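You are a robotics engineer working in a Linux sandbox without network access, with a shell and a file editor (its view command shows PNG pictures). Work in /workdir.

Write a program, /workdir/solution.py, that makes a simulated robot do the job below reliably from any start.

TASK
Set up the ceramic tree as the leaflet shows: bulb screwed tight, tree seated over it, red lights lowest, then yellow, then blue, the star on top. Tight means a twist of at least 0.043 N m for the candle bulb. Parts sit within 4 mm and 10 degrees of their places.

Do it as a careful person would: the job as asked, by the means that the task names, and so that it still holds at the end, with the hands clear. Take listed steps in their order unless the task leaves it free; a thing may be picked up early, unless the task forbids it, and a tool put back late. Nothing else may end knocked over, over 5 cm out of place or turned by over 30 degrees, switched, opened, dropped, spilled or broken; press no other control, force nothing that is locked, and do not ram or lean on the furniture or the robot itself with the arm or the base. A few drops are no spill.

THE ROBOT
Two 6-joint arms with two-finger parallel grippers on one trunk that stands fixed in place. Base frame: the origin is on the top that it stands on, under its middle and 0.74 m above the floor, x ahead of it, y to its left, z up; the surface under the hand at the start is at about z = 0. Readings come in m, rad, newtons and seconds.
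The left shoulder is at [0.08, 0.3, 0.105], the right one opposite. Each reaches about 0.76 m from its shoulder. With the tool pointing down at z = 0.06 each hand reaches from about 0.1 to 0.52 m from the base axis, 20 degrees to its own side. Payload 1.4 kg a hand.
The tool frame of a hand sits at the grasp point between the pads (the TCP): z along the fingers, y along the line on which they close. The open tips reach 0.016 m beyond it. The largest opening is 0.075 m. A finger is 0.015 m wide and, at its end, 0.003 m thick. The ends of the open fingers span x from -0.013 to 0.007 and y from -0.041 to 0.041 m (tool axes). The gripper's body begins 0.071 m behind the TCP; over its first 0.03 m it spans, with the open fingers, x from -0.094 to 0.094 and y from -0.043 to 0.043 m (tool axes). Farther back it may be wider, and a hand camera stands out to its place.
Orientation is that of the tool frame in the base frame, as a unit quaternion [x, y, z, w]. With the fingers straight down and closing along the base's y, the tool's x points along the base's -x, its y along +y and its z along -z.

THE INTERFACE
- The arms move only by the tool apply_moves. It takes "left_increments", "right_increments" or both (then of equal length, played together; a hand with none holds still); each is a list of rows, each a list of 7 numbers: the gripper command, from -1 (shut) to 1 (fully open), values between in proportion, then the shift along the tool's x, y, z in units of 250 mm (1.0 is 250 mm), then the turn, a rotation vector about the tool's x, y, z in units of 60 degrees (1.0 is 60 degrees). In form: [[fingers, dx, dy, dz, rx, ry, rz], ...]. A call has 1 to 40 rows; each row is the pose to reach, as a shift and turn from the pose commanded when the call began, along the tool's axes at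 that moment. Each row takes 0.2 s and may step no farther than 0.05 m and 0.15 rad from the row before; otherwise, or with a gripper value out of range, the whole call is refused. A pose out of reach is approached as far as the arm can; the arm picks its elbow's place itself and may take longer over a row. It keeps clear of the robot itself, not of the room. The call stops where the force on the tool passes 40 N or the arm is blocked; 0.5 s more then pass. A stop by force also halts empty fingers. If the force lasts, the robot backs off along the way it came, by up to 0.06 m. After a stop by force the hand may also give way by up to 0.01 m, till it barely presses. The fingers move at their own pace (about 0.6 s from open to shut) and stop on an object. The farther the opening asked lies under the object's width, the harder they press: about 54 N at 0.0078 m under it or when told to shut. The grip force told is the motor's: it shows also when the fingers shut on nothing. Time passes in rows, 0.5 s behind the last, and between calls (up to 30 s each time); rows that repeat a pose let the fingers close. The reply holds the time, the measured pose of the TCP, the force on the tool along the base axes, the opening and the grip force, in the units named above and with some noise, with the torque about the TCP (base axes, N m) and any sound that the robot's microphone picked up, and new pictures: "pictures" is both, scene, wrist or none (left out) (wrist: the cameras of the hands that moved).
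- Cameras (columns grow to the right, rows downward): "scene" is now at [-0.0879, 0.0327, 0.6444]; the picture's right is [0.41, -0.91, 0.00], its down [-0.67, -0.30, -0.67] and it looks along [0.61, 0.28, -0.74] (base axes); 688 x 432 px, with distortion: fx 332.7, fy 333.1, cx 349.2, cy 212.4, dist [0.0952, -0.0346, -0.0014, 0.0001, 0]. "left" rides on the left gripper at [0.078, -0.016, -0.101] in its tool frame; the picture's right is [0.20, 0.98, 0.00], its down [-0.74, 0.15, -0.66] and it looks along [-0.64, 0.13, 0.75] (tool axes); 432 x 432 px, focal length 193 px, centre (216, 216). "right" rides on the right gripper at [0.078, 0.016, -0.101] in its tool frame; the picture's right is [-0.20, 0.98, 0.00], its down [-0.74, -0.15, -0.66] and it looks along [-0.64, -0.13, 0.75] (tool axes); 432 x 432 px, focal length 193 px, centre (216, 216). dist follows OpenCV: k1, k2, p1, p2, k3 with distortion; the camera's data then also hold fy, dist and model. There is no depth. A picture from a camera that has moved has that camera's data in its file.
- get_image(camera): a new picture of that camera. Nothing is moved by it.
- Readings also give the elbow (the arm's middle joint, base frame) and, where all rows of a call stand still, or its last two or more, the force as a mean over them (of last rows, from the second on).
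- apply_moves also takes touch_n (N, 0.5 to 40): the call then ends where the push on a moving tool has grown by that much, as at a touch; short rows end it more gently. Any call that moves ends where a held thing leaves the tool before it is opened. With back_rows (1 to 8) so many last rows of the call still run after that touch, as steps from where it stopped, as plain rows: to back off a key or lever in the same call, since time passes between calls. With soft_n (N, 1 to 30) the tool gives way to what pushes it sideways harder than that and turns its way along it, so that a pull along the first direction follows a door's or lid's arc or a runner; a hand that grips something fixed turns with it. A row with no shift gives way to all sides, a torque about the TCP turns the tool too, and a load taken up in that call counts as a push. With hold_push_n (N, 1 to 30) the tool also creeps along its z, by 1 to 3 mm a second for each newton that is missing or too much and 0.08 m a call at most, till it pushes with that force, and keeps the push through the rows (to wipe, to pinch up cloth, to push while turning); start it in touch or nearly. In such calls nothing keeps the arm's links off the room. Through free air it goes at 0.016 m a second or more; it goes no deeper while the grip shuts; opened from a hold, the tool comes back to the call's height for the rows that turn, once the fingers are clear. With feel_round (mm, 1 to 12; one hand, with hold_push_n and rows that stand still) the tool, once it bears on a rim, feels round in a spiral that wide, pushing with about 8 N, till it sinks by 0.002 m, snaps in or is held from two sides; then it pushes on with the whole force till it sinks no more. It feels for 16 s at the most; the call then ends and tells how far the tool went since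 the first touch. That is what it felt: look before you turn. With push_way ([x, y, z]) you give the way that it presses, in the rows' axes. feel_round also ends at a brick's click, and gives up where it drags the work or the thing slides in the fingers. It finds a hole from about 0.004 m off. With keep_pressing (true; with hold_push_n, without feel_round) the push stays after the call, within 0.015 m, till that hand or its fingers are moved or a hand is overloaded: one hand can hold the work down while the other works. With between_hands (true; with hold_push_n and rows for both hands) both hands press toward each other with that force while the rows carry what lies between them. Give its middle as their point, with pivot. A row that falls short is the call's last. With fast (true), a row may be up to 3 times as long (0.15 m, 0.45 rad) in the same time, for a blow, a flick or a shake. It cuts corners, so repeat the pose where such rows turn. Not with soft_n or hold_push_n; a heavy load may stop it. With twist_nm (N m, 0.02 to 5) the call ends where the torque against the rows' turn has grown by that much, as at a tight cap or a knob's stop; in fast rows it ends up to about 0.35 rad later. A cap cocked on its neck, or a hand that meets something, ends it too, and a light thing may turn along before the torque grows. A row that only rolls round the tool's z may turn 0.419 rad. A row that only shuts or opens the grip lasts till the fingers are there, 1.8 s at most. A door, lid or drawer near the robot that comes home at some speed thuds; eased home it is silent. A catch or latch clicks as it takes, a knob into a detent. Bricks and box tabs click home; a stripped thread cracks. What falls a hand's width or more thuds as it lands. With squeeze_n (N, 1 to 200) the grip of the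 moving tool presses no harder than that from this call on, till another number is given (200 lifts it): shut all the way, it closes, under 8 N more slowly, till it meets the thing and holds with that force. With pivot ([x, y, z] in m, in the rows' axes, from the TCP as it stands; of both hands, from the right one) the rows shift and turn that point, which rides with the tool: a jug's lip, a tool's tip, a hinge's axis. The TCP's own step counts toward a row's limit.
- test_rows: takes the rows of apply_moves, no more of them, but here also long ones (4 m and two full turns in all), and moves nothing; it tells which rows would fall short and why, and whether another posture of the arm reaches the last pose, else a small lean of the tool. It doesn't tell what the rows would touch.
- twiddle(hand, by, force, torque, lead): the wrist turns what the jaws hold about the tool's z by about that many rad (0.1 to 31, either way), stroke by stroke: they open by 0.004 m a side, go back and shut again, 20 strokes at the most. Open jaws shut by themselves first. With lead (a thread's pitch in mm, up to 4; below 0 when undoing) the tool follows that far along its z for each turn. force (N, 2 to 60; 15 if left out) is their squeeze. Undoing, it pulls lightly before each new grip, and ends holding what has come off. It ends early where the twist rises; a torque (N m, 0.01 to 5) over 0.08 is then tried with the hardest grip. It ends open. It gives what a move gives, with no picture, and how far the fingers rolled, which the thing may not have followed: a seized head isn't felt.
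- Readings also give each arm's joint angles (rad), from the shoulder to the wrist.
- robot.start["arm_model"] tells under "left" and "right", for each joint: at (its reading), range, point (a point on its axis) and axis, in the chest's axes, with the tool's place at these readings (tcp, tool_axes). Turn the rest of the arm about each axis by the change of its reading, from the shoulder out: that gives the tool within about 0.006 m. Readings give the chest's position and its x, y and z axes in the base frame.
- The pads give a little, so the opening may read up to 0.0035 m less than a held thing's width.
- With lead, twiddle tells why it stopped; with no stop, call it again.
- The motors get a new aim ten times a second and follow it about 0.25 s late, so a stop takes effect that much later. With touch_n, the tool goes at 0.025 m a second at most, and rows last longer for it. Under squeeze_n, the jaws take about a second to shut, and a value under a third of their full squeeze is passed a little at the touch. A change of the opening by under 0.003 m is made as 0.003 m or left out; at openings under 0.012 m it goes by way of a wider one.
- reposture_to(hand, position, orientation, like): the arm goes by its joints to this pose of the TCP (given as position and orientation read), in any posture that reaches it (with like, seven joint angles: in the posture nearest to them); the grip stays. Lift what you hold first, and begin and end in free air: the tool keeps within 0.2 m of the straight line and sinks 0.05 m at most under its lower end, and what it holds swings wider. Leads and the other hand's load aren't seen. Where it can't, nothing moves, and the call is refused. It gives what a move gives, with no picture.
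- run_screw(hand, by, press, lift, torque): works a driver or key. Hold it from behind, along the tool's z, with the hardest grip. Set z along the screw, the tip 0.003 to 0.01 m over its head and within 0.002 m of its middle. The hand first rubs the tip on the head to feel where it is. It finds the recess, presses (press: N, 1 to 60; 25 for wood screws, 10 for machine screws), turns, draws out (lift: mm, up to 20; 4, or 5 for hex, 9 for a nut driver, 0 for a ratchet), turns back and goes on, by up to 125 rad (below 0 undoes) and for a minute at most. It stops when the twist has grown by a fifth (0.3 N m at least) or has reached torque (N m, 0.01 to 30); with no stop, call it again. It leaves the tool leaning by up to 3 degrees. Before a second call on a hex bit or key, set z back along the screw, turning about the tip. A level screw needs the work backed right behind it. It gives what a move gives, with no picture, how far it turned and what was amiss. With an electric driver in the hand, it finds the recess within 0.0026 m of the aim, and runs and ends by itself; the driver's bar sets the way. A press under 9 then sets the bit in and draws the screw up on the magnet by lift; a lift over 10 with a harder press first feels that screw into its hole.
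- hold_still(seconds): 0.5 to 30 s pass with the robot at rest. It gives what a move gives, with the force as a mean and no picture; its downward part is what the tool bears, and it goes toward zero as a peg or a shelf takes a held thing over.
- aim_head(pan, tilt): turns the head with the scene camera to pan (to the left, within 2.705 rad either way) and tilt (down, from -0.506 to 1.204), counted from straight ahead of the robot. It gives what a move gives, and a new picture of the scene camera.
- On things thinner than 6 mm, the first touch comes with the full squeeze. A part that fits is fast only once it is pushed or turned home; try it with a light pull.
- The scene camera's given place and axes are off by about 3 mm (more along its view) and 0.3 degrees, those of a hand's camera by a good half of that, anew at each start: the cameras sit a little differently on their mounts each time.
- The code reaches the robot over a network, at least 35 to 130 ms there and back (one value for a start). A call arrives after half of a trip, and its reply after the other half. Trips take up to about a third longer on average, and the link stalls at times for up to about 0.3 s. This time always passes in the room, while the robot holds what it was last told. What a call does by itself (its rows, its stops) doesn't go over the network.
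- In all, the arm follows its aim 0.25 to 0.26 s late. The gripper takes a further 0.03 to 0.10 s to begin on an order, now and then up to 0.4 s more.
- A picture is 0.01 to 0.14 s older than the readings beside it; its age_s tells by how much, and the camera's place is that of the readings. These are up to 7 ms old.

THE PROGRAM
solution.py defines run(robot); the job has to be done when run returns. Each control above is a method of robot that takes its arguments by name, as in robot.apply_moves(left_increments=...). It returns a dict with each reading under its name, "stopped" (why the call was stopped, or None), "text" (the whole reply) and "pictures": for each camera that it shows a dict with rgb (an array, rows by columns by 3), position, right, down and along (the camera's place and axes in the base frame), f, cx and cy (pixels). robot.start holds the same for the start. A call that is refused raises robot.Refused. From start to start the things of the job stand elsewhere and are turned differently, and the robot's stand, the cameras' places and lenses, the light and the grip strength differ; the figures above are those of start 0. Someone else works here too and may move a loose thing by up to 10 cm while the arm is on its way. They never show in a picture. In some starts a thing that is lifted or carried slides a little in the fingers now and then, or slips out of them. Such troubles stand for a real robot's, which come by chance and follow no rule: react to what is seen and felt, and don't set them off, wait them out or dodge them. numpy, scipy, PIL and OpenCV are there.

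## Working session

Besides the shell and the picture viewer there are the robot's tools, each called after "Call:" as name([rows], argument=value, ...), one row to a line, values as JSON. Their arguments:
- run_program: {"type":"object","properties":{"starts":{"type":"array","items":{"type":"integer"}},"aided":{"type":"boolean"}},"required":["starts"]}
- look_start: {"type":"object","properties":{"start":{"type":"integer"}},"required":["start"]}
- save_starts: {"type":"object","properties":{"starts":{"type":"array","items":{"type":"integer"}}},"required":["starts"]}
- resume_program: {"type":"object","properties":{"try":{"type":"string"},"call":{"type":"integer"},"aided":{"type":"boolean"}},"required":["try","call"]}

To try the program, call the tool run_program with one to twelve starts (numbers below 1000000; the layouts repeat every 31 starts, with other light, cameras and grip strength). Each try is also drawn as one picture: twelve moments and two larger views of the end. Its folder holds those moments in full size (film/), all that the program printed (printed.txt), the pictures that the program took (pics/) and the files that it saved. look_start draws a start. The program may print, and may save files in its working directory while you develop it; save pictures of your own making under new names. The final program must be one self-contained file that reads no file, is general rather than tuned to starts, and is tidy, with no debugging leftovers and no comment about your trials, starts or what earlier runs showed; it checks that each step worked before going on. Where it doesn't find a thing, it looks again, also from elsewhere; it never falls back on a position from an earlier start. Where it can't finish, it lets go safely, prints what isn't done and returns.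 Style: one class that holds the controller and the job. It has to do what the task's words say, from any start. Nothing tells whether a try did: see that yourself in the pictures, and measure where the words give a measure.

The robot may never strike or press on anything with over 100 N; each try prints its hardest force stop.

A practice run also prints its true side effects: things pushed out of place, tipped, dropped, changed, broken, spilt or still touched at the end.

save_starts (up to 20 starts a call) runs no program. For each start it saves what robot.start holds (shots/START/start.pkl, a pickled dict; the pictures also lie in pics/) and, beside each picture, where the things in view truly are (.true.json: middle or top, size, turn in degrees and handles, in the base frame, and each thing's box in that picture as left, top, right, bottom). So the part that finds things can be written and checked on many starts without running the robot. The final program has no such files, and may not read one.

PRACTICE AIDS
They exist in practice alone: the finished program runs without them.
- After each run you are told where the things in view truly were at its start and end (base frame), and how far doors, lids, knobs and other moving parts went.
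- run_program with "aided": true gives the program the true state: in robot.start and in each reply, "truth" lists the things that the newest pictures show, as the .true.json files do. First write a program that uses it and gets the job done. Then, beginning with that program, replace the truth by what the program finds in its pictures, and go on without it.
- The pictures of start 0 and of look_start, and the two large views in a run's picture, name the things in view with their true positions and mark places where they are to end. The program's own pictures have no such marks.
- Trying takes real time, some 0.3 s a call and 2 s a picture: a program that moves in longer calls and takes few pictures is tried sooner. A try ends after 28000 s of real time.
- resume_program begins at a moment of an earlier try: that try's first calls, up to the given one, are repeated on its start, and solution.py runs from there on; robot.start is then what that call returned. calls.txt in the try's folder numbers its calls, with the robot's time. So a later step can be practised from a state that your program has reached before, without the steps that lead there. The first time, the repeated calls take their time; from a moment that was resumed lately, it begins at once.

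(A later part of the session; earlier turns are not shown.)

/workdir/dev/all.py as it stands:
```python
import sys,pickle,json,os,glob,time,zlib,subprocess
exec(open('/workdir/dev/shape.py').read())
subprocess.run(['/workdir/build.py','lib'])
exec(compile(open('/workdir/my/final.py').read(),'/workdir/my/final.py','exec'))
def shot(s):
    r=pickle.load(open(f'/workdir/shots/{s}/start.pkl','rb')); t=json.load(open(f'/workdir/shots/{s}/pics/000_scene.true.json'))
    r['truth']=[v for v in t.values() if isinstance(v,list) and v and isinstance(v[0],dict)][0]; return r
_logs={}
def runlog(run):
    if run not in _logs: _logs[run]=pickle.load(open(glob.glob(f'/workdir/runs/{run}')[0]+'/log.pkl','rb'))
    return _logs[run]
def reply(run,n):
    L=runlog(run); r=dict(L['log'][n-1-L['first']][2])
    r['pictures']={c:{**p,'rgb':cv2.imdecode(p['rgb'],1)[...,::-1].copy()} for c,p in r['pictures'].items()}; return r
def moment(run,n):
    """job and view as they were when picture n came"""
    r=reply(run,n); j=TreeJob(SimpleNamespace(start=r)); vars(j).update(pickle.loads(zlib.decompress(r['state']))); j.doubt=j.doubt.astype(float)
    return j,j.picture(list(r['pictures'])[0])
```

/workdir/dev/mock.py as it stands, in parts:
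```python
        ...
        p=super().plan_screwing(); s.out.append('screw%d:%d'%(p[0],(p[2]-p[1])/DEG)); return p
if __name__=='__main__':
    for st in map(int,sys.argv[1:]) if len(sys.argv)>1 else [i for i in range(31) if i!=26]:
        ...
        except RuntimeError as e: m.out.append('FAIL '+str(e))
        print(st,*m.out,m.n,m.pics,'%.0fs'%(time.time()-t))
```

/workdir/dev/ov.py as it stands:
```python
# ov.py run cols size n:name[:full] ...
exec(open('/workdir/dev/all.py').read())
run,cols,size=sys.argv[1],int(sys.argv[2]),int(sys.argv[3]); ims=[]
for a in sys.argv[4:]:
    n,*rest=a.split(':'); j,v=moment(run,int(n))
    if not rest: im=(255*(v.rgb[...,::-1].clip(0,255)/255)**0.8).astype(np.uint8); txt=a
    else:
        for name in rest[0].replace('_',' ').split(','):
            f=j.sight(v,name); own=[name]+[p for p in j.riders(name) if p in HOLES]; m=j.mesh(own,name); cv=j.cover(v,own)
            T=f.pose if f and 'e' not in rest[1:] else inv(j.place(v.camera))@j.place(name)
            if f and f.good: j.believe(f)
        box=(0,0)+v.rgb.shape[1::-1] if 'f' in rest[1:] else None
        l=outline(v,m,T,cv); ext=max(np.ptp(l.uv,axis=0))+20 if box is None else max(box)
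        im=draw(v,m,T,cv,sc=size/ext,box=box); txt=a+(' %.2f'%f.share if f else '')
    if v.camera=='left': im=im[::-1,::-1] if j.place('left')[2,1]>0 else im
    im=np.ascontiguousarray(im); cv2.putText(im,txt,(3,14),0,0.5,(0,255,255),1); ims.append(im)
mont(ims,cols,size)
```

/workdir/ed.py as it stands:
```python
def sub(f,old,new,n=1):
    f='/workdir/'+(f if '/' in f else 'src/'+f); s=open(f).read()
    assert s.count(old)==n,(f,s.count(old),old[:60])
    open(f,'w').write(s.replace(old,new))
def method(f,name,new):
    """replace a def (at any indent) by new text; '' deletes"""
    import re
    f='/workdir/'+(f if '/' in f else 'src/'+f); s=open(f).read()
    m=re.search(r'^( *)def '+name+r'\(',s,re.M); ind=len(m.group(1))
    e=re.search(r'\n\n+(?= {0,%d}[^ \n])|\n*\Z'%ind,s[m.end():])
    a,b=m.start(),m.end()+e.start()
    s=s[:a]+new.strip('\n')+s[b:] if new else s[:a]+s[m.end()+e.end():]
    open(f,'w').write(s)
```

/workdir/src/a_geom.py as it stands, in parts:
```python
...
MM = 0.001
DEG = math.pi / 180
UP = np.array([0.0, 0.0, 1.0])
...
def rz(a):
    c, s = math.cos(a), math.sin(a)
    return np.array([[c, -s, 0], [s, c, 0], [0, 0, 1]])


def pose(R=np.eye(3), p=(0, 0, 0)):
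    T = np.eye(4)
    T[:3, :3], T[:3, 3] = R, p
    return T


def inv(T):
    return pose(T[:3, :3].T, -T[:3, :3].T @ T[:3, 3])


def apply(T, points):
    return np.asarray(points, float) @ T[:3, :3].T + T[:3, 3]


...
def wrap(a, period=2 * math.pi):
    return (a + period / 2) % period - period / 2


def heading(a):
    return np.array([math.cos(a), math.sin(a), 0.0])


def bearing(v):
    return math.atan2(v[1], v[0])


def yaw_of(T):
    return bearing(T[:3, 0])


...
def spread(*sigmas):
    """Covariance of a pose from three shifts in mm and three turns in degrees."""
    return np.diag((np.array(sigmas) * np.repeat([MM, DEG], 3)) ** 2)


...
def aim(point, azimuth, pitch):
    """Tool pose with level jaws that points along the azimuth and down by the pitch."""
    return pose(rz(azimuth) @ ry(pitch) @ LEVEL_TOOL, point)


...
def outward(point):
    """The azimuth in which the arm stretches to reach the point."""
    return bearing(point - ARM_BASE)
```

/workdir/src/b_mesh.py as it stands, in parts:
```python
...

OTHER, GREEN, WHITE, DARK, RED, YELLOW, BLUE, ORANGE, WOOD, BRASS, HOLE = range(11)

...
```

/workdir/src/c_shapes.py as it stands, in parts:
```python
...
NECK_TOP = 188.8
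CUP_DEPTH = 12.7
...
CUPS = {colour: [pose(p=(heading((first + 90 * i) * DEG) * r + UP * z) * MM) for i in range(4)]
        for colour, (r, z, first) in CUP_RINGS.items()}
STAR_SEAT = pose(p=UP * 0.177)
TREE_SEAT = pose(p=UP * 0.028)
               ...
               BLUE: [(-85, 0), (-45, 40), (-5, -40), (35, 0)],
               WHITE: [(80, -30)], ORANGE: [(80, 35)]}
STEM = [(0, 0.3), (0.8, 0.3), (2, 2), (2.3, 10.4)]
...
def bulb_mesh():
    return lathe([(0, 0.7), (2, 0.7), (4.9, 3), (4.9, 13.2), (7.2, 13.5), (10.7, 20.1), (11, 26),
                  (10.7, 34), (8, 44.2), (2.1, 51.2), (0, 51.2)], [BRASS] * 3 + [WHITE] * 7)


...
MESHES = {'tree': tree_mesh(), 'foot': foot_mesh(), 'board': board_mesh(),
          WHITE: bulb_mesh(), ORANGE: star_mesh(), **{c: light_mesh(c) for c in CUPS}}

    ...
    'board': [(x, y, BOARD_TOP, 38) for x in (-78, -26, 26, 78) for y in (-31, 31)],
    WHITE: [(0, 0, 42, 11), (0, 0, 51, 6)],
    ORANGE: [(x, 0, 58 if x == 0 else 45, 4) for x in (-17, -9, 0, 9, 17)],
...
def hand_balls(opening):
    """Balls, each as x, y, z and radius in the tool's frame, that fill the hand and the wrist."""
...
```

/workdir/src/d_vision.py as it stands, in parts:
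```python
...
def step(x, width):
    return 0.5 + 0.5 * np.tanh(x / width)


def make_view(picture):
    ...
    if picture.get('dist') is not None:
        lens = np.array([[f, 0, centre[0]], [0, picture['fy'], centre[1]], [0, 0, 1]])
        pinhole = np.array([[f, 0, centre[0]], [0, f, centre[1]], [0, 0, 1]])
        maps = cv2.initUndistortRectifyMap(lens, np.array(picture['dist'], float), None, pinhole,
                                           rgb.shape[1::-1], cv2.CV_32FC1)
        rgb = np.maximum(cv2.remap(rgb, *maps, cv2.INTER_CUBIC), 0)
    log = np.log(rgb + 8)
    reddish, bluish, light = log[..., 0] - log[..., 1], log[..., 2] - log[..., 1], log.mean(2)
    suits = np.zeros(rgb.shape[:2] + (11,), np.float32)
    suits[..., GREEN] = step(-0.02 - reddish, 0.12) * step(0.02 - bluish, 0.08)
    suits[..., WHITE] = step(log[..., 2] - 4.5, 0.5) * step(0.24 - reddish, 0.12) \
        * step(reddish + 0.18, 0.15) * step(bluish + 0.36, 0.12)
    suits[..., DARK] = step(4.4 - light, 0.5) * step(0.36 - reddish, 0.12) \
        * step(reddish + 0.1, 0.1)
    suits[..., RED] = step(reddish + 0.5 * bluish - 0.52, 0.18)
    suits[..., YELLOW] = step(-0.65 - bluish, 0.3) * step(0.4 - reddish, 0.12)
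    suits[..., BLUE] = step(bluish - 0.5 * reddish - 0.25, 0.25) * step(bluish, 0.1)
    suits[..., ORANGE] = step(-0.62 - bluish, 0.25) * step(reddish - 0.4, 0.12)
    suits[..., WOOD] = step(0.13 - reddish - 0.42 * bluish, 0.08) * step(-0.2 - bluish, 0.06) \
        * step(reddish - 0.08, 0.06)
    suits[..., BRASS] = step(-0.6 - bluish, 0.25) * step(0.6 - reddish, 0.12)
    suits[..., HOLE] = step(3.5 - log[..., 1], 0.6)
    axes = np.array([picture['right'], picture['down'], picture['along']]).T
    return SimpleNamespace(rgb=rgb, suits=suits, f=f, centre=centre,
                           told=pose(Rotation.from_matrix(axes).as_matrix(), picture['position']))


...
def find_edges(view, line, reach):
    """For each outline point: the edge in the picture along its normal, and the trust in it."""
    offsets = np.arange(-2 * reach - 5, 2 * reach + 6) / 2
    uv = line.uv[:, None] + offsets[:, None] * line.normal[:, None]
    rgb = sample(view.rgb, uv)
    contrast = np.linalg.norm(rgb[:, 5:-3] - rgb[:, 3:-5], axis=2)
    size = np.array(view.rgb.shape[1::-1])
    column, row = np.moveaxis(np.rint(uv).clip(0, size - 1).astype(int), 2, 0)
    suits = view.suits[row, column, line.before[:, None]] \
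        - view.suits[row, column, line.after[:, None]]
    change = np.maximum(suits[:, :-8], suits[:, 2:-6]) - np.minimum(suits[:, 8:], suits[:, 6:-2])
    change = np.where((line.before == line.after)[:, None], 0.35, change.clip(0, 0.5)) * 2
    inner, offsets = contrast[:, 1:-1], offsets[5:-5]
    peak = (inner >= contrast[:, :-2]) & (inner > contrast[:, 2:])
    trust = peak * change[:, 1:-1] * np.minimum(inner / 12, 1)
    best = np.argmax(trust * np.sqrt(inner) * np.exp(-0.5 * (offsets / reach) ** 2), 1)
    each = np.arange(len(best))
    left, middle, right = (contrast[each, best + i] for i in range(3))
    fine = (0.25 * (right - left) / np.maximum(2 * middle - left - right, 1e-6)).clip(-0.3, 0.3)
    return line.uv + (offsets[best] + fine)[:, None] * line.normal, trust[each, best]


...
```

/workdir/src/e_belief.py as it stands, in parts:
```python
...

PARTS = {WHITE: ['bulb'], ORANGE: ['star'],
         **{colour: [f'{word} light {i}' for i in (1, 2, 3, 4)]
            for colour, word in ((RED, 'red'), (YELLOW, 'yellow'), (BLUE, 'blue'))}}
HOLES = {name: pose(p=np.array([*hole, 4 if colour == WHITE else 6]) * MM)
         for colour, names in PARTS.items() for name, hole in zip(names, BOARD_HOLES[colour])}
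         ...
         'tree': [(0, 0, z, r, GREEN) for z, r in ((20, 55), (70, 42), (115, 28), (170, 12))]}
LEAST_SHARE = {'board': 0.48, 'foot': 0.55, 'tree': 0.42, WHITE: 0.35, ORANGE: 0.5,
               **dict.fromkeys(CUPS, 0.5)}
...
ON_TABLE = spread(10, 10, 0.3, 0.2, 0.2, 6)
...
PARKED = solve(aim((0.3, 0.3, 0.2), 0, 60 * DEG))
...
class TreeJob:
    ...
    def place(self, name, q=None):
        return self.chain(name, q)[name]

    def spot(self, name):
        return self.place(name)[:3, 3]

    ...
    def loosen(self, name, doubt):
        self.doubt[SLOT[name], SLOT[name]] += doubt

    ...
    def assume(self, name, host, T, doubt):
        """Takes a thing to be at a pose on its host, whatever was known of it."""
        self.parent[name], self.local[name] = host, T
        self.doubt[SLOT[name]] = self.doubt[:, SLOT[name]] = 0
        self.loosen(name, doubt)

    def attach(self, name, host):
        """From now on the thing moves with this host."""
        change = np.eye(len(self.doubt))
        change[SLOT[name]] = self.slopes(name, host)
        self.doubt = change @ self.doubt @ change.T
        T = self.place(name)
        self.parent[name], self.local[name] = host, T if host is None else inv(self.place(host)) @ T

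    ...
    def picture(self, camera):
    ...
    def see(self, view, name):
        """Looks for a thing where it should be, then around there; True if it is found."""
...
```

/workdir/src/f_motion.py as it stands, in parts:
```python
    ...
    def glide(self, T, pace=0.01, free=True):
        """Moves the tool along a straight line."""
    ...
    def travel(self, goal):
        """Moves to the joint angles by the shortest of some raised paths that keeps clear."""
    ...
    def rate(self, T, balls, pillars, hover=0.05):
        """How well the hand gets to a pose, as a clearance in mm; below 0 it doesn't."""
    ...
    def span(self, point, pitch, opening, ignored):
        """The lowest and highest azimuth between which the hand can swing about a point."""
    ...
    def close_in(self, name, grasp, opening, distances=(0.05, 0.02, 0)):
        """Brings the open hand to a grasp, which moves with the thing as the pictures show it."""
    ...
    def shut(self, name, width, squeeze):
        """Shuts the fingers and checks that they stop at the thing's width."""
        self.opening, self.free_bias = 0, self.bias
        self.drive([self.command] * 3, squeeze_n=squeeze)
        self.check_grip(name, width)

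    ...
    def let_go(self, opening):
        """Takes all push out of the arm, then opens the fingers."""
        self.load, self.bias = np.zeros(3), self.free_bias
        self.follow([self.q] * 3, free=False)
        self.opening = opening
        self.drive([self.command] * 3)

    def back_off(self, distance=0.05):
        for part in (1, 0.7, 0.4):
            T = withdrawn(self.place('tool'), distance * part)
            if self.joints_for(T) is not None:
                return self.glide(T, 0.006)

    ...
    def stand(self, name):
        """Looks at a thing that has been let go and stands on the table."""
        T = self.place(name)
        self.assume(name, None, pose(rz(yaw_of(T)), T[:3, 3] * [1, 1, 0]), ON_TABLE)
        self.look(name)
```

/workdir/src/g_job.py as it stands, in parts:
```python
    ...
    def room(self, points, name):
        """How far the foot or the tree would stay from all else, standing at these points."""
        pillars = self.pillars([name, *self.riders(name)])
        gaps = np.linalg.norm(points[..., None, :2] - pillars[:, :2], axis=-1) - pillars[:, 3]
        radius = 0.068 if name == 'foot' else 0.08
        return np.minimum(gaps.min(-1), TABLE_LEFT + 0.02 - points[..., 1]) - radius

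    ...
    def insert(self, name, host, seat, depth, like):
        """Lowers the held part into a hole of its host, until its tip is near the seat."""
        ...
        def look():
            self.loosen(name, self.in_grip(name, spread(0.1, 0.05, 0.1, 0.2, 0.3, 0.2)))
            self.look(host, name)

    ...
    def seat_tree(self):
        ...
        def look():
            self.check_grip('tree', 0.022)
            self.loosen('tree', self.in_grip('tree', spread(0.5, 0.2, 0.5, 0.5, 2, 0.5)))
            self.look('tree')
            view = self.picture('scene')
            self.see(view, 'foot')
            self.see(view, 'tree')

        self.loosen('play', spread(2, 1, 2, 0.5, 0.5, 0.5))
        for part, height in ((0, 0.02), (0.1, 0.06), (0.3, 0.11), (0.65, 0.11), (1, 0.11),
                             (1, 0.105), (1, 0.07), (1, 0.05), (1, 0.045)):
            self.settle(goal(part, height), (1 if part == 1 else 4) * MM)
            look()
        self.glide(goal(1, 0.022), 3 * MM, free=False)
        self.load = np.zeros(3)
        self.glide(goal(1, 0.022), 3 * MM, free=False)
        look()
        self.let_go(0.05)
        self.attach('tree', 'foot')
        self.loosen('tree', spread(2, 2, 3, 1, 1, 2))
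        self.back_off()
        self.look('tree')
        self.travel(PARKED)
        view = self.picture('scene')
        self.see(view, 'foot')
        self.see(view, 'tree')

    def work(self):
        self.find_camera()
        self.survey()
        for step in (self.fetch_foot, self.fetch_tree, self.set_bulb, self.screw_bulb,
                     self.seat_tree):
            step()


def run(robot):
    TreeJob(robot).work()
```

View /workdir/my/m.jpg

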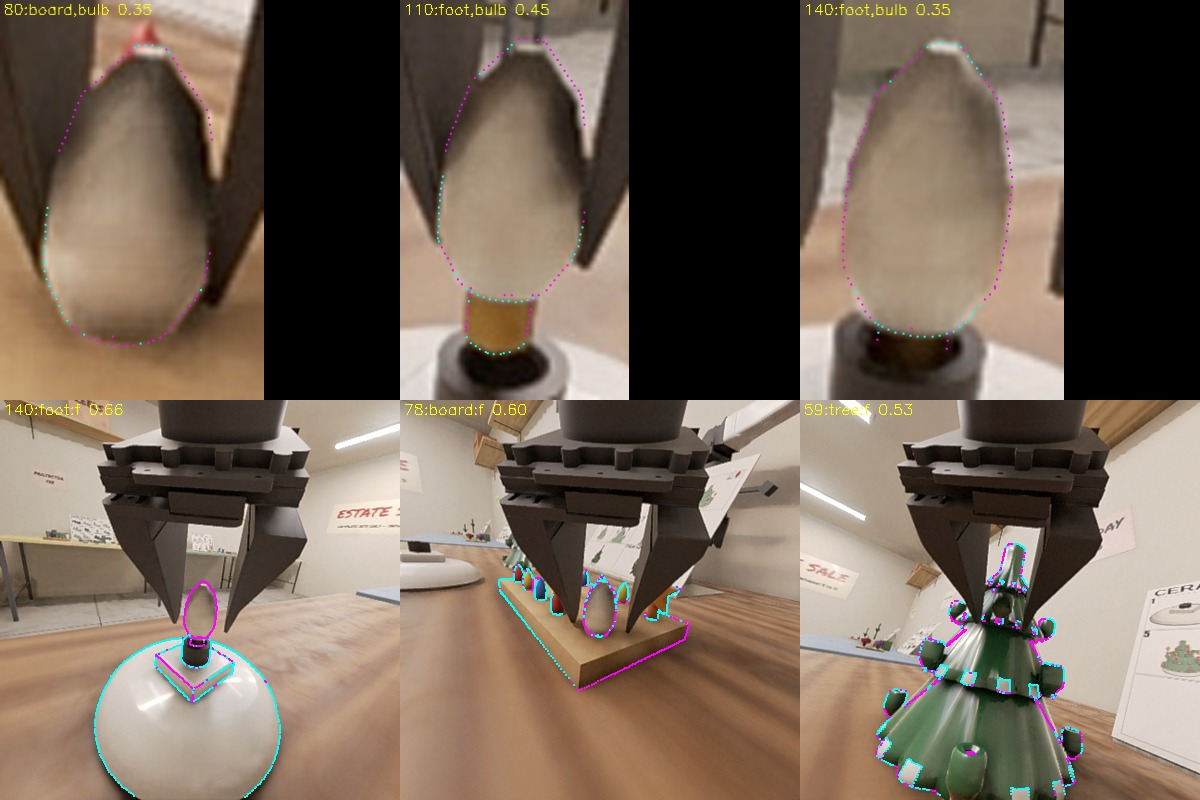

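```bash
cd /workdir; python3 - <<'E'
from ed import *
sub('b_mesh.py','WOOD, BRASS, HOLE = range(11)','WOOD, BRASS, HOLE, GLASS = range(12)')
sub('c_shapes.py','WHITE: [(80, -30)]','GLASS: [(80, -30)]')
sub('c_shapes.py','[BRASS] * 3 + [WHITE] * 7','[BRASS] * 3 + [GLASS] * 7')
sub('c_shapes.py','WHITE: bulb_mesh()','GLASS: bulb_mesh()')
sub('c_shapes.py','WHITE: [(0, 0, 42, 11)','GLASS: [(0, 0, 42, 11)')
sub('d_vision.py','+ (11,), np.float32','+ (12,), np.float32')
sub('d_vision.py',"    axes = np.array([picture['right']","""    suits[..., GLASS] = step(light - 4.3, 0.4) * step(0.2 - reddish, 0.08) \\
        * step(bluish + 0.4, 0.12)
    axes = np.array([picture['right']""")
sub('d_vision.py','''    change = np.where((line.before == line.after)[:, None], 0.35, change.clip(0, 0.5)) * 2
''','''    plain = (line.before == line.after) | (line.before == GLASS) | (line.after == GLASS)
    change = 2 * change.clip(0.3 * plain[:, None], 0.5)
''')
sub('e_belief.py',"{WHITE: ['bulb']","{GLASS: ['bulb']")
sub('e_belief.py',"colour == WHITE","colour == GLASS")
sub('e_belief.py',"WHITE: 0.35","GLASS: 0.4")
method('f_motion.py','choose','''
    def choose(self, point, pitches, opening, ignored=(), short=0.0, turns=range(-85, 86, 5)):
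        """The best way for the hand to stand just short of a point: its rating and the pose."""
        balls, pillars = hand_balls(opening), self.pillars(ignored)
        options = []
        for pitch, turn in itertools.product(pitches, turns):
            azimuth = outward(point) + turn * DEG
            T = aim(point - short * heading(azimuth), azimuth, pitch * DEG)
            rating = self.rate(T, balls, pillars)
            options.append((rating - 0.02 * abs(turn) - 0.1 * abs(pitch - pitches[0]), rating, T))
        return max(options, key=lambda option: option[0])[1:]
''')
sub('g_job.py','''        self.attach('tree', 'foot')
        self.loosen('tree', spread(2, 2, 3, 1, 1, 2))
''','''        self.attach('tree', None)
        self.loosen('tree', spread(2, 2, 3, 1, 1, 2))
        self.loosen('foot', spread(2, 2, 0, 0, 0, 2))
''')
sub('g_job.py','''        self.see(view, 'tree')

    def work(self):''','''        self.see(view, 'tree')
        self.attach('foot', 'tree')

    def turn_tree(self, angle):
        """Turns the tree, with its foot, on the table by one swing of the hand about its neck."""
        neck = self.spot('tree') + 0.176 * UP
        first, last = self.span(neck, 25 * DEG, 0.045, ['tree'])[::1 if angle > 0 else -1]
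        self.close_in('tree', aim(neck, first, 25 * DEG), 0.045, (0.05, 0))
        self.shut('tree', 0.022, 200)
        start, neck = yaw_of(self.place('tree')), self.spot('tool')
        for azimuth in np.linspace(first, last, 5)[1:]:
            self.glide(aim(neck, azimuth, 25 * DEG))
            self.local['tree'] = self.local['tree'] @ pose(rz(0.15 * (last - first)))
            self.loosen('tree', spread(3, 3, 0.3, 0.5, 0.5, 6))
            self.look('tree')
            if abs(wrap(yaw_of(self.place('tree')) - start)) > abs(angle) - 8 * DEG:
                break
        self.let_go(0.045)
        self.back_off()
        self.stand('tree')

    def free_cups(self, colour):
        taken = [self.seats.get(name) for name in PARTS[colour]]
        return [i for i in range(4) if i not in taken]

    def plan_light(self, colour):
        """The light, grasp, cup and hand's pose there that leave the hand the most room."""
        plans = []
        waiting = [name for name in PARTS[colour] if self.parent[name] == 'board']
        for pitch in (54, 50, 46):
            places = [(*self.choose(apply(self.place('tree'), CUPS[colour][i][:3, 3]) + 0.029 * UP,
                                    [pitch], 0.018, short=0.002), i) for i in self.free_cups(colour)]
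            picks = [(*self.choose(self.spot(name) + 0.028 * UP, [pitch], 0.024, [name], 0.002), name)
                     for name in waiting]
            (one, like, cup), (two, grasp, name) = (max(options, key=lambda option: option[0])
                                                    for options in (places, picks))
            plans.append((min(one, two), name, grasp, cup, like))
        return max(plans, key=lambda plan: plan[0])

    def set_light(self, colour):
        for _ in range(6):
            rating, name, grasp, cup, like = self.plan_light(colour)
            if rating > 0:
                break
            tree = self.place('tree')
            angles = np.array([wrap(bearing(-tree[:3, :3] @ CUPS[colour][i][:3, 3])
                                    - outward(tree[:3, 3])) for i in self.free_cups(colour)])
            limit = (55 if colour == RED else 80) * DEG
            self.turn_tree(min((-side * ((side * angles % (2 * math.pi)).max() - limit)
                                for side in (-1, 1)), key=abs))
        else:
            raise RuntimeError('no empty cup comes within reach')
        self.pick(name, grasp, 0.024, 0.0115, 35)
        self.insert(name, 'tree', CUPS[colour][cup], CUP_DEPTH * MM, like)
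        self.leave(name, CUPS[colour][cup], 0.018)
        self.seats[name] = cup

    def leave(self, name, seat, opening):
        """Lets a part drop home in the tree, and sees that it has."""
        yaw = yaw_of(inv(self.place('tree')) @ self.place(name))
        self.let_go(opening)
        self.assume(name, 'tree', seat @ pose(rz(yaw)), spread(0.4, 0.4, 2, 2.5, 2.5, 4))
        self.back_off(0.035)
        self.look('tree', name)
        if self.local[name][2, 3] > seat[2, 3] + 3 * MM:
            raise RuntimeError(f'the {name} has not dropped home')

    def set_star(self):
        """Takes the star by its faces and sets it on top, in line with two yellow lights."""
        middle, top = self.spot('star') + 0.036 * UP, self.spot('tree') + 0.213 * UP
        face = wrap(yaw_of(self.place('star')) - outward(middle), math.pi) / DEG
        line = wrap(yaw_of(self.place('tree')) - outward(top), math.pi / 2) / DEG
        plans = []
        for pitch, askew in itertools.product((42, 38, 34, 30), range(-30, 31, 10)):
            one, grasp = self.choose(middle, [pitch], 0.04, ['star'], turns=[face + askew])
            two, like = self.choose(top, [pitch], 0.02, turns=[line])
            plans.append((min(one, two) - 0.1 * abs(askew), grasp, like))
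        _, grasp, like = max(plans, key=lambda plan: plan[0])
        self.pick('star', grasp, 0.04, 0.007, 35)
        self.insert('star', 'tree', STAR_SEAT, NECK_TOP * MM - STAR_SEAT[2, 3], like)
        self.leave('star', STAR_SEAT, 0.02)

    def work(self):''')
sub('g_job.py','''            step()
''','''            step()
        for colour in CUPS:
            while self.free_cups(colour):
                self.set_light(colour)
        self.set_star()
        self.travel(PARKED)
''')
sub('f_motion.py',"""        self.assume(name, None, pose(rz(yaw_of(T)), T[:3, 3] * [1, 1, 0]), ON_TABLE)
""","""        T = pose(rz(yaw_of(T)), T[:3, 3] * [1, 1, 0])
        self.assume(name, None, T @ TREE_SEAT if self.parent['foot'] == name else T, ON_TABLE)
""")
sub('dev/mock.py',"if __name__","""    def plan_light(s,c):
        p=super().plan_light(c); s.out.append('%s%.0f/%d'%(p[1][0],p[0],round(-math.asin(p[2][2,2])/DEG)) if p[0]>0 else ''); return p
    def turn_tree(s,a):
        y=yaw_of(s.place('tree')); super().turn_tree(a); s.out[-1]='T%d'%(wrap(yaw_of(s.place('tree'))-y)/DEG)
    def pick(s,name,g,*a):
        if name=='star': s.out.append('star%d,%d'%(wrap(bearing(g[:3,2])-yaw_of(s.place('star')),math.pi)/DEG,-math.asin(g[2,2])/DEG))
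        super().pick(name,g,*a)
if __name__""")
sub('dev/mock.py',"print(st,*m.out,","print(st,*m.out[7:],")
E
python3 dev/mock.py 0 1 2 5 8 12 19 28 30 ; ./build.py dev
```

```text
0 r4/46 r2/46 r1/46  T-71 r0/46 y4/46 y4/46 y2/50  T-71 y2/54 b4/46 b3/46 b2/46  T72 b2/46 star0,42 330 207 11s
1 r4/46 r4/46  T72 r4/46  T72 r4/46 y4/46 y2/50 y2/54  T-71 y2/54 b4/46 b4/46 b1/46 b1/46 star0,42 328 205 11s
2 r4/46 r4/46  T72 r4/46  T72 r4/46 y4/46 y2/54 y2/54  T-71 y2/54 b4/46 b4/46 b1/46 b1/46 star0,42 330 207 10s
5 r4/46 r2/46 r1/46  T-72 r0/46 y4/46 y4/46 y2/54  T-71 y2/54 b4/46 b2/46 b2/46  T72 b1/46 star0,42 326 203 10s
8 r4/46 r4/46  T72 r4/46  T72 r4/46 y4/46 y2/50 y2/54  T-71 y2/50 b4/46 b4/46 b2/46 b0/46 star0,42 331 208 10s
12 r4/46 r3/46 r0/46  T-72 r1/46 y4/46 y4/46 y1/50  T-54 y2/50 b4/46 b4/46 b2/46 b1/46 star0,42 317 198 11s
19 r4/46 r4/46  T72 r4/46  T72 r4/46 y4/46 y2/50 y2/54  T-71 y2/54 b4/46 b4/46 b1/46 b1/46 star0,42 328 205 11s
28 r4/46 r4/46  T72 r4/46  T72 r4/46 y4/46 y2/46 y2/54  T-71 y2/54 b4/46 b4/46 b1/46 b1/46 star-9,42 328 205 11s
30 r4/46 r4/46 r0/46  T-72 r1/46 y4/46 y4/46 y1/46 y1/46 b4/46 b2/46 b1/46  T72 b1/46 star0,42 317 198 11s
```

Call:
run_program(starts=[8], aided=true)

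```text
start 8: the program ran to its end; ended at 945 s after 493 calls; force stops 0; side effects: ct light7 is still touched; ct star is still touched; picture: runs/017_start8/film.png
truly, at the start (base frame, m): tree foot middle [0.563, -0.011, 0.027], turned -172.0 degrees; glazed tree middle [0.762, 0.0, 0.094], turned -173.0 degrees; peg light middle [0.419, 0.097, 0.022], turned -180.0 degrees; peg light middle [0.379, 0.056, 0.022], turned -180.0 degrees; peg light middle [0.339, 0.016, 0.022], turned -180.0 degrees; peg light middle [0.299, 0.096, 0.022], turned -180.0 degrees; peg light middle [0.419, 0.017, 0.022], turned -180.0 degrees; peg light middle [0.379, 0.096, 0.022], turned -180.0 degrees; peg light middle [0.339, 0.056, 0.022], turned -180.0 degrees; peg light middle [0.299, 0.016, 0.022], turned -180.0 degrees; peg light middle [0.419, 0.057, 0.022], turned -180.0 degrees; peg light middle [0.379, 0.016, 0.022], turned -180.0 degrees; peg light middle [0.339, 0.096, 0.022], turned -180.0 degrees; peg light middle [0.299, 0.056, 0.022], turned -180.0 degrees; tree star middle [0.254, 0.021, 0.035], turned -180.0 degrees; candle bulb middle [0.254, 0.086, 0.029], turned -180.0 degrees
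truly, at the end (base frame, m): tree foot middle [0.496, 0.174, 0.027], turned -39.0 degrees; glazed tree middle [0.496, 0.174, 0.122], turned -38.0 degrees; peg light middle [0.506, 0.099, 0.056], turned -26.0 degrees; peg light middle [0.421, 0.164, 0.056], turned -129.0 degrees; peg light middle [0.486, 0.248, 0.056], turned 139.0 degrees; peg light middle [0.448, 0.211, 0.101], turned -178.0 degrees; peg light middle [0.378, 0.097, 0.022], turned -180.0 degrees; peg light middle [0.338, 0.057, 0.022], turned -180.0 degrees; peg light middle [0.298, 0.017, 0.022], turned 180.0 degrees; peg light middle [0.418, 0.057, 0.022], turned -180.0 degrees; peg light middle [0.338, 0.097, 0.022], turned -180.0 degrees; peg light middle [0.298, 0.057, 0.022], turned -180.0 degrees; tree star middle [0.253, 0.023, 0.035], turned -176.0 degrees; peg light board middle [0.333, 0.057, 0.008], turned -180.0 degrees; tree leaflet middle [0.516, -0.256, 0.133], turned 174.0 degrees
493 SETBACK pick the board is not seen where it should be
493 ur)
    ~~~~~~~~~~~~~~^^^^^^^^
  File "solution.py", line 1441, in f
    try: return getattr(TreeJob,name)(s,*a,**k)
                ~~~~~~~~~~~~~~~~~~~~~^^^^^^^^^^
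  File "solution.py", line 1350, in set_light
    self.pick(name, grasp, 0.024, 0.0115, 35)
    ~~~~~~~~~^^^^^^^^^^^^^^^^^^^^^^^^^^^^^^^^
  File "solution.py", line 1441, in f
    try: return getattr(TreeJob,name)(s,*a,**k)
                ~~~~~~~~~~~~~~~~~~~~~^^^^^^^^^^
  File "solution.py", line 1156, in pick
    self.look('board', name)
    ~~~~~~~~~^^^^^^^^^^^^^^^
  File "solution.py", line 855, in look
    raise RuntimeError(f'the {name} is not seen where it should be')
RuntimeError: the board is not seen where it should be

calls 493 pics 136 cpu 25
```

```bash
cd /workdir; awk '$1>=60' runs/017_start8/trace.txt | grep -v -E "move|travel|let_go|shut" | tr -s ' ' | awk '$1<250' | cut -c1-150; awk '$1>=60 && $1<200' runs/017_start8/trace.txt | grep -E "move.*\] \[" | sed -E 's/^([0-9]+).*, (.*)\]$/\1:\2/' | tr '\n' ' '
```

```text
60 saw board sh 0.72 n 561 sur 1.3 [ 0.8 1.3 -0.3 0.1 0. -0.1] at [333.5 52.8 -0. ] err
63 saw board sh 0.66 n 538 sur 0.6 [0. 0.4 0.1 0.1 0.1 0.1] at [333.5 52.7 -0. ] err
65 saw board sh 0.67 n 517 sur 0.7 [ 0.1 -0.1 0.2 -0. 0.2 0. ] at [333.5 52.7 -0. ] err
65 saw bulb sh 0.85 n 76 sur 0.9 [ 0.5 -0.3 -0.2 0.1 0.7 1.4] at [253.2 82.6 3.6] err [-0.1 -3.3 -0.5] 2 0.8 0
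68 saw board sh 0.70 n 575 sur 0.3 [-0. 0.3 -0.3 0. -0. -0. ] at [333.5 52.7 -0. ] err
68 saw bulb sh 0.78 n 101 sur 0.7 [-0.3 0.4 -0.3 0.5 0.3 1. ] at [250.7 83.8 60.1] err [ 0.3 -3.1 0.1] 3 0.9 1
68 > insert bulb foot t=123
71 saw foot sh 0.79 n 429 sur 1.1 [ 0. 2.6 -0.4 0.4 0. 0.3] at [514.4 180.2 0. ] err [ 1.5 -1.8 0. ] -1 0.1 0
71 saw bulb sh 0.77 n 105 sur 1.3 [ 0.5 -0.2 0.3 0.4 -0.3 1.1] at [514.9 178.4 79.7] err [ 1.7 -1.4 -1.3] 4 0.6 2
73 saw foot sh 0.80 n 458 sur 0.5 [ 0.1 -0.2 -0.2 -0.1 0. 0.2] at [514.4 180.3 0. ] err [ 1.5 -1.8 0. ] -1 0.1 0
73 saw bulb sh 0.75 n 104 sur 0.8 [ 0.2 -0.1 -0.1 -0.4 -0.5 0.6] at [514.5 180. 65.6] err [ 0.8 -1.9 -1.4] 5 0.7 2
79 saw foot sh 0.79 n 447 sur 1.0 [-0.5 -1. 0.3 -0.1 0.1 0.1] at [514.5 180.2 0. ] err [ 1.5 -1.9 0. ] -1 0.1 0
79 saw bulb sh 0.77 n 105 sur 0.6 [ 0.2 -0.2 0.3 0.1 -0. 0.3] at [514.5 181.1 59.4] err [ 0.5 -2. -0.6] 5 0.2 2
87 saw foot sh 0.80 n 445 sur 0.8 [-0.3 -0.5 -0.2 0. 0.1 0.1] at [514.5 180. 0. ] err [ 1.5 -2. 0. ] -1 0.1 0
87 saw bulb sh 0.78 n 104 sur 0.3 [ 0.1 -0.1 0.1 -0.1 -0.1 0.4] at [515.1 180. 60.1] err [ 1.1 -2. -0.9] 5 0.0 1
89 saw foot sh 0.80 n 465 sur 0.4 [ 0.2 0.2 -0.1 0. 0. 0.1] at [514.5 180.1 0. ] err [ 1.5 -2. 0. ] -1 0.1 0
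89 saw bulb sh 0.77 n 90 sur 0.2 [ 0. -0.1 0.1 -0. 0. 0.1] at [515.7 179.8 49.3] err [ 1.7 -2.2 -0.7] 5 0.2 1
89 > screw_bulb t=156
98 saw foot sh 0.75 n 577 sur 0.8 [-0.1 0.4 -0.5 0.1 -0.2 -0.1] at [514.1 180. 0. ] err [ 1.1 -2. 0. ] -1 0.1 0
98 saw bulb sh 0.86 n 109 sur 1.6 [-0.3 -0.4 -1.4 -0.2 -0.2 -0.2] at [514.1 179.7 46.5] err [ 1.1 -2.2 -0.5] 35 0.2 0
109 saw foot sh 0.79 n 582 sur 0.7 [ 0. -0.5 -0.4 0. -0.2 -0. ] at [513.8 179.5 -0. ] err [ 0.8 -2.5 -0. ] -1 0.1 0
109 saw bulb sh 0.84 n 110 sur 1.2 [-0.4 -0.3 -0.9 -0.4 0.4 -0.1] at [513.7 179.2 45.4] err [ 0.8 -2.5 -1.6] -25 0.6 0
119 saw foot sh 0.80 n 593 sur 0.5 [ 0.1 0.1 -0.4 0.1 -0. 0.4] at [513.6 179.4 -0. ] err [ 0.7 -2.7 -0. ] 0 0.1 0
119 saw bulb sh 0.87 n 110 sur 1.4 [-0.6 -0.5 -0.6 -0.3 0.7 -0.1] at [513.4 179. 44.4] err [ 0.7 -2.6 -1.6] 6 1.2 0
129 saw foot sh 0.80 n 594 sur 0.4 [ 0.1 0.1 -0.4 0. -0. -0.1] at [513.4 179.3 -0. ] err [ 0.5 -2.8 -0. ] 0 0.1 0
129 saw bulb sh 0.85 n 103 sur 0.8 [-0.3 -0.2 -0.6 -0.1 0.2 0.1] at [513.2 178.9 43.7] err [ 0.7 -2.7 -1.3] 35 1.4 0
139 saw foot sh 0.80 n 589 sur 0.3 [ 0.3 0. -0.2 -0. -0.1 -0.2] at [513.4 179.2 -0. ] err [ 0.4 -2.9 -0. ] -1 0.1 0
139 saw bulb sh 0.88 n 105 sur 1.2 [-0.6 -0.5 -0.5 -0.2 0.3 -0.1] at [513. 178.6 42.8] err [ 0.6 -2.8 -1.2] -24 1.8 0
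153 saw foot sh 0.79 n 596 sur 0.6 [ 0.6 0.9 -0.3 0. -0. 0.2] at [513.4 179.5 0. ] err [ 0.4 -2.6 0. ] 0 0.1 0
153 saw bulb sh 0.91 n 101 sur 1.0 [-0.4 -0.3 -0.7 -0.2 0.2 -0.3] at [513. 179. 41.9] err [ 0.6 -2.3 -1.1] 6 2.0 0
163 saw foot sh 0.81 n 587 sur 0.4 [ 0.4 -0.2 -0.3 0. -0.1 0.3] at [513.4 179.3 -0. ] err [ 0.4 -2.8 -0. ] 0 0.1 0
163 saw bulb sh 0.90 n 103 sur 1.0 [-0.4 -0.4 -0.5 -0. 0.1 0.1] at [512.9 178.8 41.1] err [ 0.6 -2.6 -0.9] 35 2.1 0
173 saw foot sh 0.82 n 578 sur 0.3 [ 0.3 -0.1 -0.2 -0. -0. -0.5] at [513.4 179.1 -0. ] err [ 0.4 -2.9 -0. ] -1 0.1 0
173 saw bulb sh 0.89 n 104 sur 0.8 [-0.4 -0.4 -0.3 -0.1 0.1 -0.2] at [513. 178.5 40.5] err [ 0.7 -2.8 -1.5] 27 2.2 0
184 saw foot sh 0.82 n 578 sur 0.4 [ 0.2 -0. -0.2 -0. 0.1 0.6] at [513.5 179. 0. ] err [ 0.6 -3.1 0. ] 0 0.1 0
184 saw bulb sh 0.90 n 104 sur 0.8 [-0.5 -0.5 0.2 -0. 0.2 0. ] at [513. 178.4 40.3] err [ 0.7 -2.9 -1.7] 27 2.4 0
196 saw foot sh 0.82 n 588 sur 1.0 [ 0.7 1.7 -0.2 -0. 0. 0. ] at [513.7 179.9 0. ] err [ 0.7 -2.2 0. ] 0 0.1 0
196 saw bulb sh 0.89 n 103 sur 0.6 [-0.4 -0.4 0.3 -0.1 0.1 0.2] at [513.1 179.2 40.3] err [ 0.9 -2. -1.8] 27 2.5 0
197 > seat_tree t=446
197 > fetch_tree t=446
197 > close_in tree t=446
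200 saw tree sh 0.72 n 372 sur 1.1 [ 0.7 -1.6 -0.9 -0.3 -0.1 0.1] at [662.5 -2.7 -0.1] err [ 0.4 -1.6 -0.6] 0 0.1 0
202 saw tree sh 0.58 n 554 sur 0.9 [ 0.4 -0.2 -0.9 0.2 0.2 0.1] at [662.8 -2.9 -0.1] err [ 0.7 -1.8 -0.6] 0 0.1 0
205 saw tree sh 0.50 n 714 sur 0.5 [-0. -0.2 -0.1 0.1 -0. 0. ] at [662.8 -3. -0.1] err [ 0.7 -2. -0.6] 0 0.1 0
209 saw tree sh 0.51 n 692 sur 0.7 [-0.5 0.4 0. 0.2 0.4 0. ] at [659.7 -1.2 15.3] err [ 1.5 -1.9 2.8] 0 1.1 2
210 saw foot sh 0.93 n 155 sur 0.8 [-0.1 -1.3 -0. 0.1 -0. 0.1] at [513.4 179. 0. ] err [ 0.4 -3.1 0. ] 0 0.1 0
210 saw tree sh 0.83 n 201 sur 2.1 [-0.9 -1. -5.4 0.4 0.6 -0.1] at [656. -2.1 12.8] err [-1.2 -2.9 0.3] 0 1.8 2
213 saw tree sh 0.50 n 693 sur 0.4 [ 0.4 -0.4 0.1 -0.2 -0.1 -0. ] at [645.8 15.7 53.6] err [-0.4 -3.5 1.1] 0 0.5 1
214 saw foot sh 0.92 n 158 sur 0.3 [ 0. -0.2 -0.1 0. 0. 0.1] at [513.2 179. 0. ] err [ 0.2 -3. 0. ] 0 0.1 0
214 saw tree sh 0.80 n 224 sur 1.5 [ 0.1 0.6 -2.5 0.2 0.2 0. ] at [644.7 16.3 52.9] err [-1.1 -3.1 0.4] 0 0.8 1
216 saw tree sh 0.49 n 697 sur 0.3 [-0.4 0.3 -0.1 0.1 0.2 -0. ] at [618.3 50.7 109.6] err [ 0.6 -2.2 1.1] 1 0.2 0
217 saw foot sh 0.92 n 158 sur 0.1 [-0. -0.1 0.1 0. -0. 0.1] at [513.3 179.1 0. ] err [ 0.3 -3. 0. ] 0 0.1 0
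217 saw tree sh 0.84 n 256 sur 1.5 [-1. -0.6 -2. 0. 0.3 -0. ] at [616.7 50.1 108.8] err [-0.6 -2.7 0.3] 1 0.5 0
219 saw tree sh 0.52 n 683 sur 0.2 [ 0.4 -0.1 -0. -0.1 -0.1 0. ] at [565. 116.5 111.1] err [ 1.7 -3. 0.6] 0 0.3 0
220 saw foot sh 0.91 n 162 sur 0.2 [-0.1 -0. 0.1 -0. -0. 0.1] at [513.2 179.3 0. ] err [ 0.2 -2.8 0. ] 0 0.1 0
220 saw tree sh 0.80 n 296 sur 1.8 [-2.6 0.9 -2.1 0.2 0.4 -0.1] at [562.3 117.2 109.7] err [-0.3 -2.5 -0.8] 0 0.3 0
222 saw tree sh 0.51 n 684 sur 0.2 [ 0.5 -0.1 0. -0. -0.1 0. ] at [515.8 179.9 112. ] err [ 0.6 -2.4 0.5] 0 0.7 1
223 saw foot sh 0.94 n 93 sur 0.3 [-0.5 -0.1 0.5 0. 0. 0.1] at [513.3 179.5 0. ] err [ 0.3 -2.6 0. ] 1 0.2 0
223 saw tree sh 0.79 n 320 sur 1.4 [-1.7 0.3 -1.4 -0.2 0.2 -0.1] at [513.9 179.9 111. ] err [-0.8 -2.2 -0.5] 0 0.5 1
226 saw tree sh 0.50 n 688 sur 0.1 [ 0.1 -0.1 -0. -0. -0. 0. ] at [514.1 180.8 105.8] err [-0.5 -3.5 -0.7] 0 0.4 1
227 saw foot sh 0.92 n 84 sur 0.2 [-0.5 -0. 0.6 0. 0. -0. ] at [513.2 179.7 0.1] err [ 0.3 -2.3 0.1] 0 0.2 0
227 saw tree sh 0.78 n 293 sur 0.9 [ 0.2 0.9 -0.6 -0.1 0.2 -0. ] at [513.8 181.4 105.8] err [-0.6 -2.9 -0.7] 0 0.3 1
230 saw tree sh 0.52 n 702 sur 0.2 [-0.2 -0. 0. 0. 0.1 -0. ] at [513. 180. 69.6] err [-0.8 -3. 0.1] 0 0.1 0
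231 saw foot sh 0.99 n 50 sur 0.3 [-1.2 -0.3 1.4 -0. -0. 0. ] at [513.3 179.8 0.1] err [ 0.3 -2.3 0.1] 0 0.1 0
231 saw tree sh 0.82 n 298 sur 1.1 [-0.2 0.9 -1.3 -0.1 0.2 0.1] at [512.2 180.6 69.2] err [-1.4 -2.4 -0.3] 0 0.2 0
235 saw tree sh 0.52 n 685 sur 0.4 [-0.8 0.5 -0.3 0.2 0.4 0. ] at [511.7 180.9 49.9] err [-1.8 -2.6 -0.6] 0 0.4 1
236 saw foot sh 0.99 n 44 sur 0.3 [-1. -0.2 1.1 0. 0. 0. ] at [513.3 179.9 0.1] err [ 0.4 -2.2 0.1] 1 0.1 0
236 saw tree sh 0.78 n 278 sur 0.9 [ 1. 0.3 -1. -0.2 0.1 0.2] at [511.7 181. 49.9] err [-1.8 -2.4 -0.6] 0 0.4 1
239 saw tree sh 0.52 n 698 sur 0.3 [ 0.1 -0.1 -0.3 0.1 0.1 -0. ] at [514.6 179.8 45.1] err [-0.6 -1.3 -0.4] 0 0.2 1
240 saw foot sh 0.99 n 43 sur 0.2 [-0.6 -0.1 0.6 0. 0. 0. ] at [513.4 179.9 0.1] err [ 0.4 -2.2 0.1] 1 0.1 0
240 saw tree sh 0.79 n 266 sur 0.7 [ 0.9 -0.5 -1. -0.2 -0. 0. ] at [514.7 179.3 45. ] err [-0.6 -1.6 -0.5] 0 0.2 1
243 saw tree sh 0.48 n 607 sur 1.5 [-7.7 4.9 0.3 1.5 2.4 0. ] at [509.7 179.5 26.2] err [-1.5 -2.5 -2.4] 0 1.8 1
244 saw foot sh 0.91 n 28 sur 0.1 [ 0. -0.1 -0.1 0. -0. 0. ] at [513.3 179.9 0.1] err [ 0.4 -2.1 0.1] 1 0.1 0
244 saw tree sh 0.80 n 249 sur 1.5 [ 2.2 0.8 0.2 0. -0. 0. ] at [510.8 180.2 26.9] err [-0.6 -1.9 -1.6] 0 1.7 1
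248 saw tree sh 0.71 n 378 sur 1.7 [ 0.8 -0.6 -0.3 -1.2 -1.4 -0.2] at [511.3 180.8 26.4] err [-0.4 -0.7 -2.1] 0 0.4 0
88:0.0 90:0.05 91:0.03 92:0.02 93:0.03 94:0.0 101:0.03 102:0.04 103:0.09 104:0.0 105:0.01 112:0.06 113:0.03 114:0.05 115:0.03 116:0.07 122:0.02 123:0.03 124:0.05 125:0.03 126:0.01 132:0.08 133:0.05 134:0.05 135:0.04 136:-0.01 145:0.04 146:0.07 147:0.07 148:0.08 149:-0.01 156:0.0 157:0.07 158:0.05 159:0.01 160:-0.02 166:0.02 167:0.05 168:0.1 169:0.13 170:0.01 177:0.16 178:0.19 179:0.19 180:0.13 181:0.05 187:0.17 188:0.2 189:0.14 190:0.16 191:-0.04 
```

```bash
cd /workdir; awk '$1>=478' runs/017_start8/trace.txt | tr -s ' ' | head -28 | cut -c1-150; python3 dev/ov.py 017_start8 3 400 493:board:f:e; grep -c . runs/017_start8/trace.txt
```

```text
478 saw tree sh 0.68 n 719 sur 1.2 [-0.5 0.6 -1. 0.1 -0. -0.1] at [494.7 174.6 27.8] err [-1.1 0.5 -0.7] 1 0.1 0
478 saw yellow light 1 sh 0.79 n 44 sur 0.9 [ 0.7 -0.4 0.2 0.2 0.4 -0.5] at [447.4 211.5 86.4] err [-1.8 0.6 1.9] -1 0.6 1
478 > let_go t=920
479 move 3 by [0. 0. 0.] err [-0.1 -0.5 -0.2] bias [ 1 -3 4 -3 2 2] [-0.03, -0.01, 0.01]
481 move 9 by [-10.9 9.3 31.3] err [0.1 0.5 3.4] bias [-1 -6 0 1 -1 0] 
482 saw tree sh 0.73 n 764 sur 1.4 [ 0. -1.3 -0.5 0. -0.2 -0. ] at [494.8 174.7 27.8] err [-0.9 0.6 -0.7] 1 0.2 0
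482 saw yellow light 1 sh 0.83 n 48 sur 2.1 [ 1.7 -1.4 3.2 0.7 -0.1 -0.2] at [447.1 211.5 87. ] err [-0.8 0.7 2.5] -2 0.7 0
482 > set_light 5 t=927
482 > pick yellow light 4 35 t=927
482 > close_in board t=927
482 > travel t=927
483 move 15 by [-163. -204.2 -57.3] err [-1.6 -0. -4.6] bias [ 3 0 4 -2 2 1] 
484 move 4 by [-1. -0.6 -4.1] err [-0.3 0.1 -0.1] bias [ 5 -1 7 -5 6 1] 
485 saw board sh 0.64 n 579 sur 0.6 [ 0.8 -0.6 -0.2 -0.1 -0.1 -0. ] at [332.9 56.3 0.1] err [-0.1 -0.7 0.1] 0 0.1 0
486 move 6 by [ 10.6 -4. -27.3] err [ 1.1 -0. -0.3] bias [ 2 2 1 0 2 -1] 
487 saw board sh 0.54 n 643 sur 1.5 [-1.2 -1.3 -0.3 -0.1 0.1 0.2] at [332.9 56.3 0.1] err [-0.1 -0.7 0.1] 0 0.1 0
488 move 6 by [ 9.3 -2.1 -18.4] err [ 1. -0.5 0.5] bias [ 0 3 1 -2 1 0] 
489 move 4 by [ 1. -0.7 0.6] err [-0.3 -0.9 0.4] bias [ 1 3 0 -2 -1 0] 
490 move 4 by [-0.3 -1. 0.4] err [ 0.3 -0.6 0.4] bias [ 0 3 -1 -3 -2 1] 
491 saw board sh 0.51 n 678 sur 0.5 [-0.3 -0.1 -0. -0.1 -0. 0.1] at [332.9 56.3 0.1] err [-0.1 -0.7 0.1] 0 0.1 0
491 > shut yellow light 4 35 t=942
493 sight left board BAD sh 0.41 n 665 sur 1.7 [-1.1 0.1 -0.2 0.2 -0.2 -0.2]
493 sight left board BAD sh 0.43 n 657 sur 1.3 slack [-1.1 0.2 -0.2 0.3 -0.2 -0.4]
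493 SETBACK pick the board is not seen where it should be
493 ur)
 ~~~~~~~~~~~~~~^^^^^^^^
 File "solution.py", line 1441, in f
 try: return getattr(TreeJob,name)(s,*a,**k)
645
```

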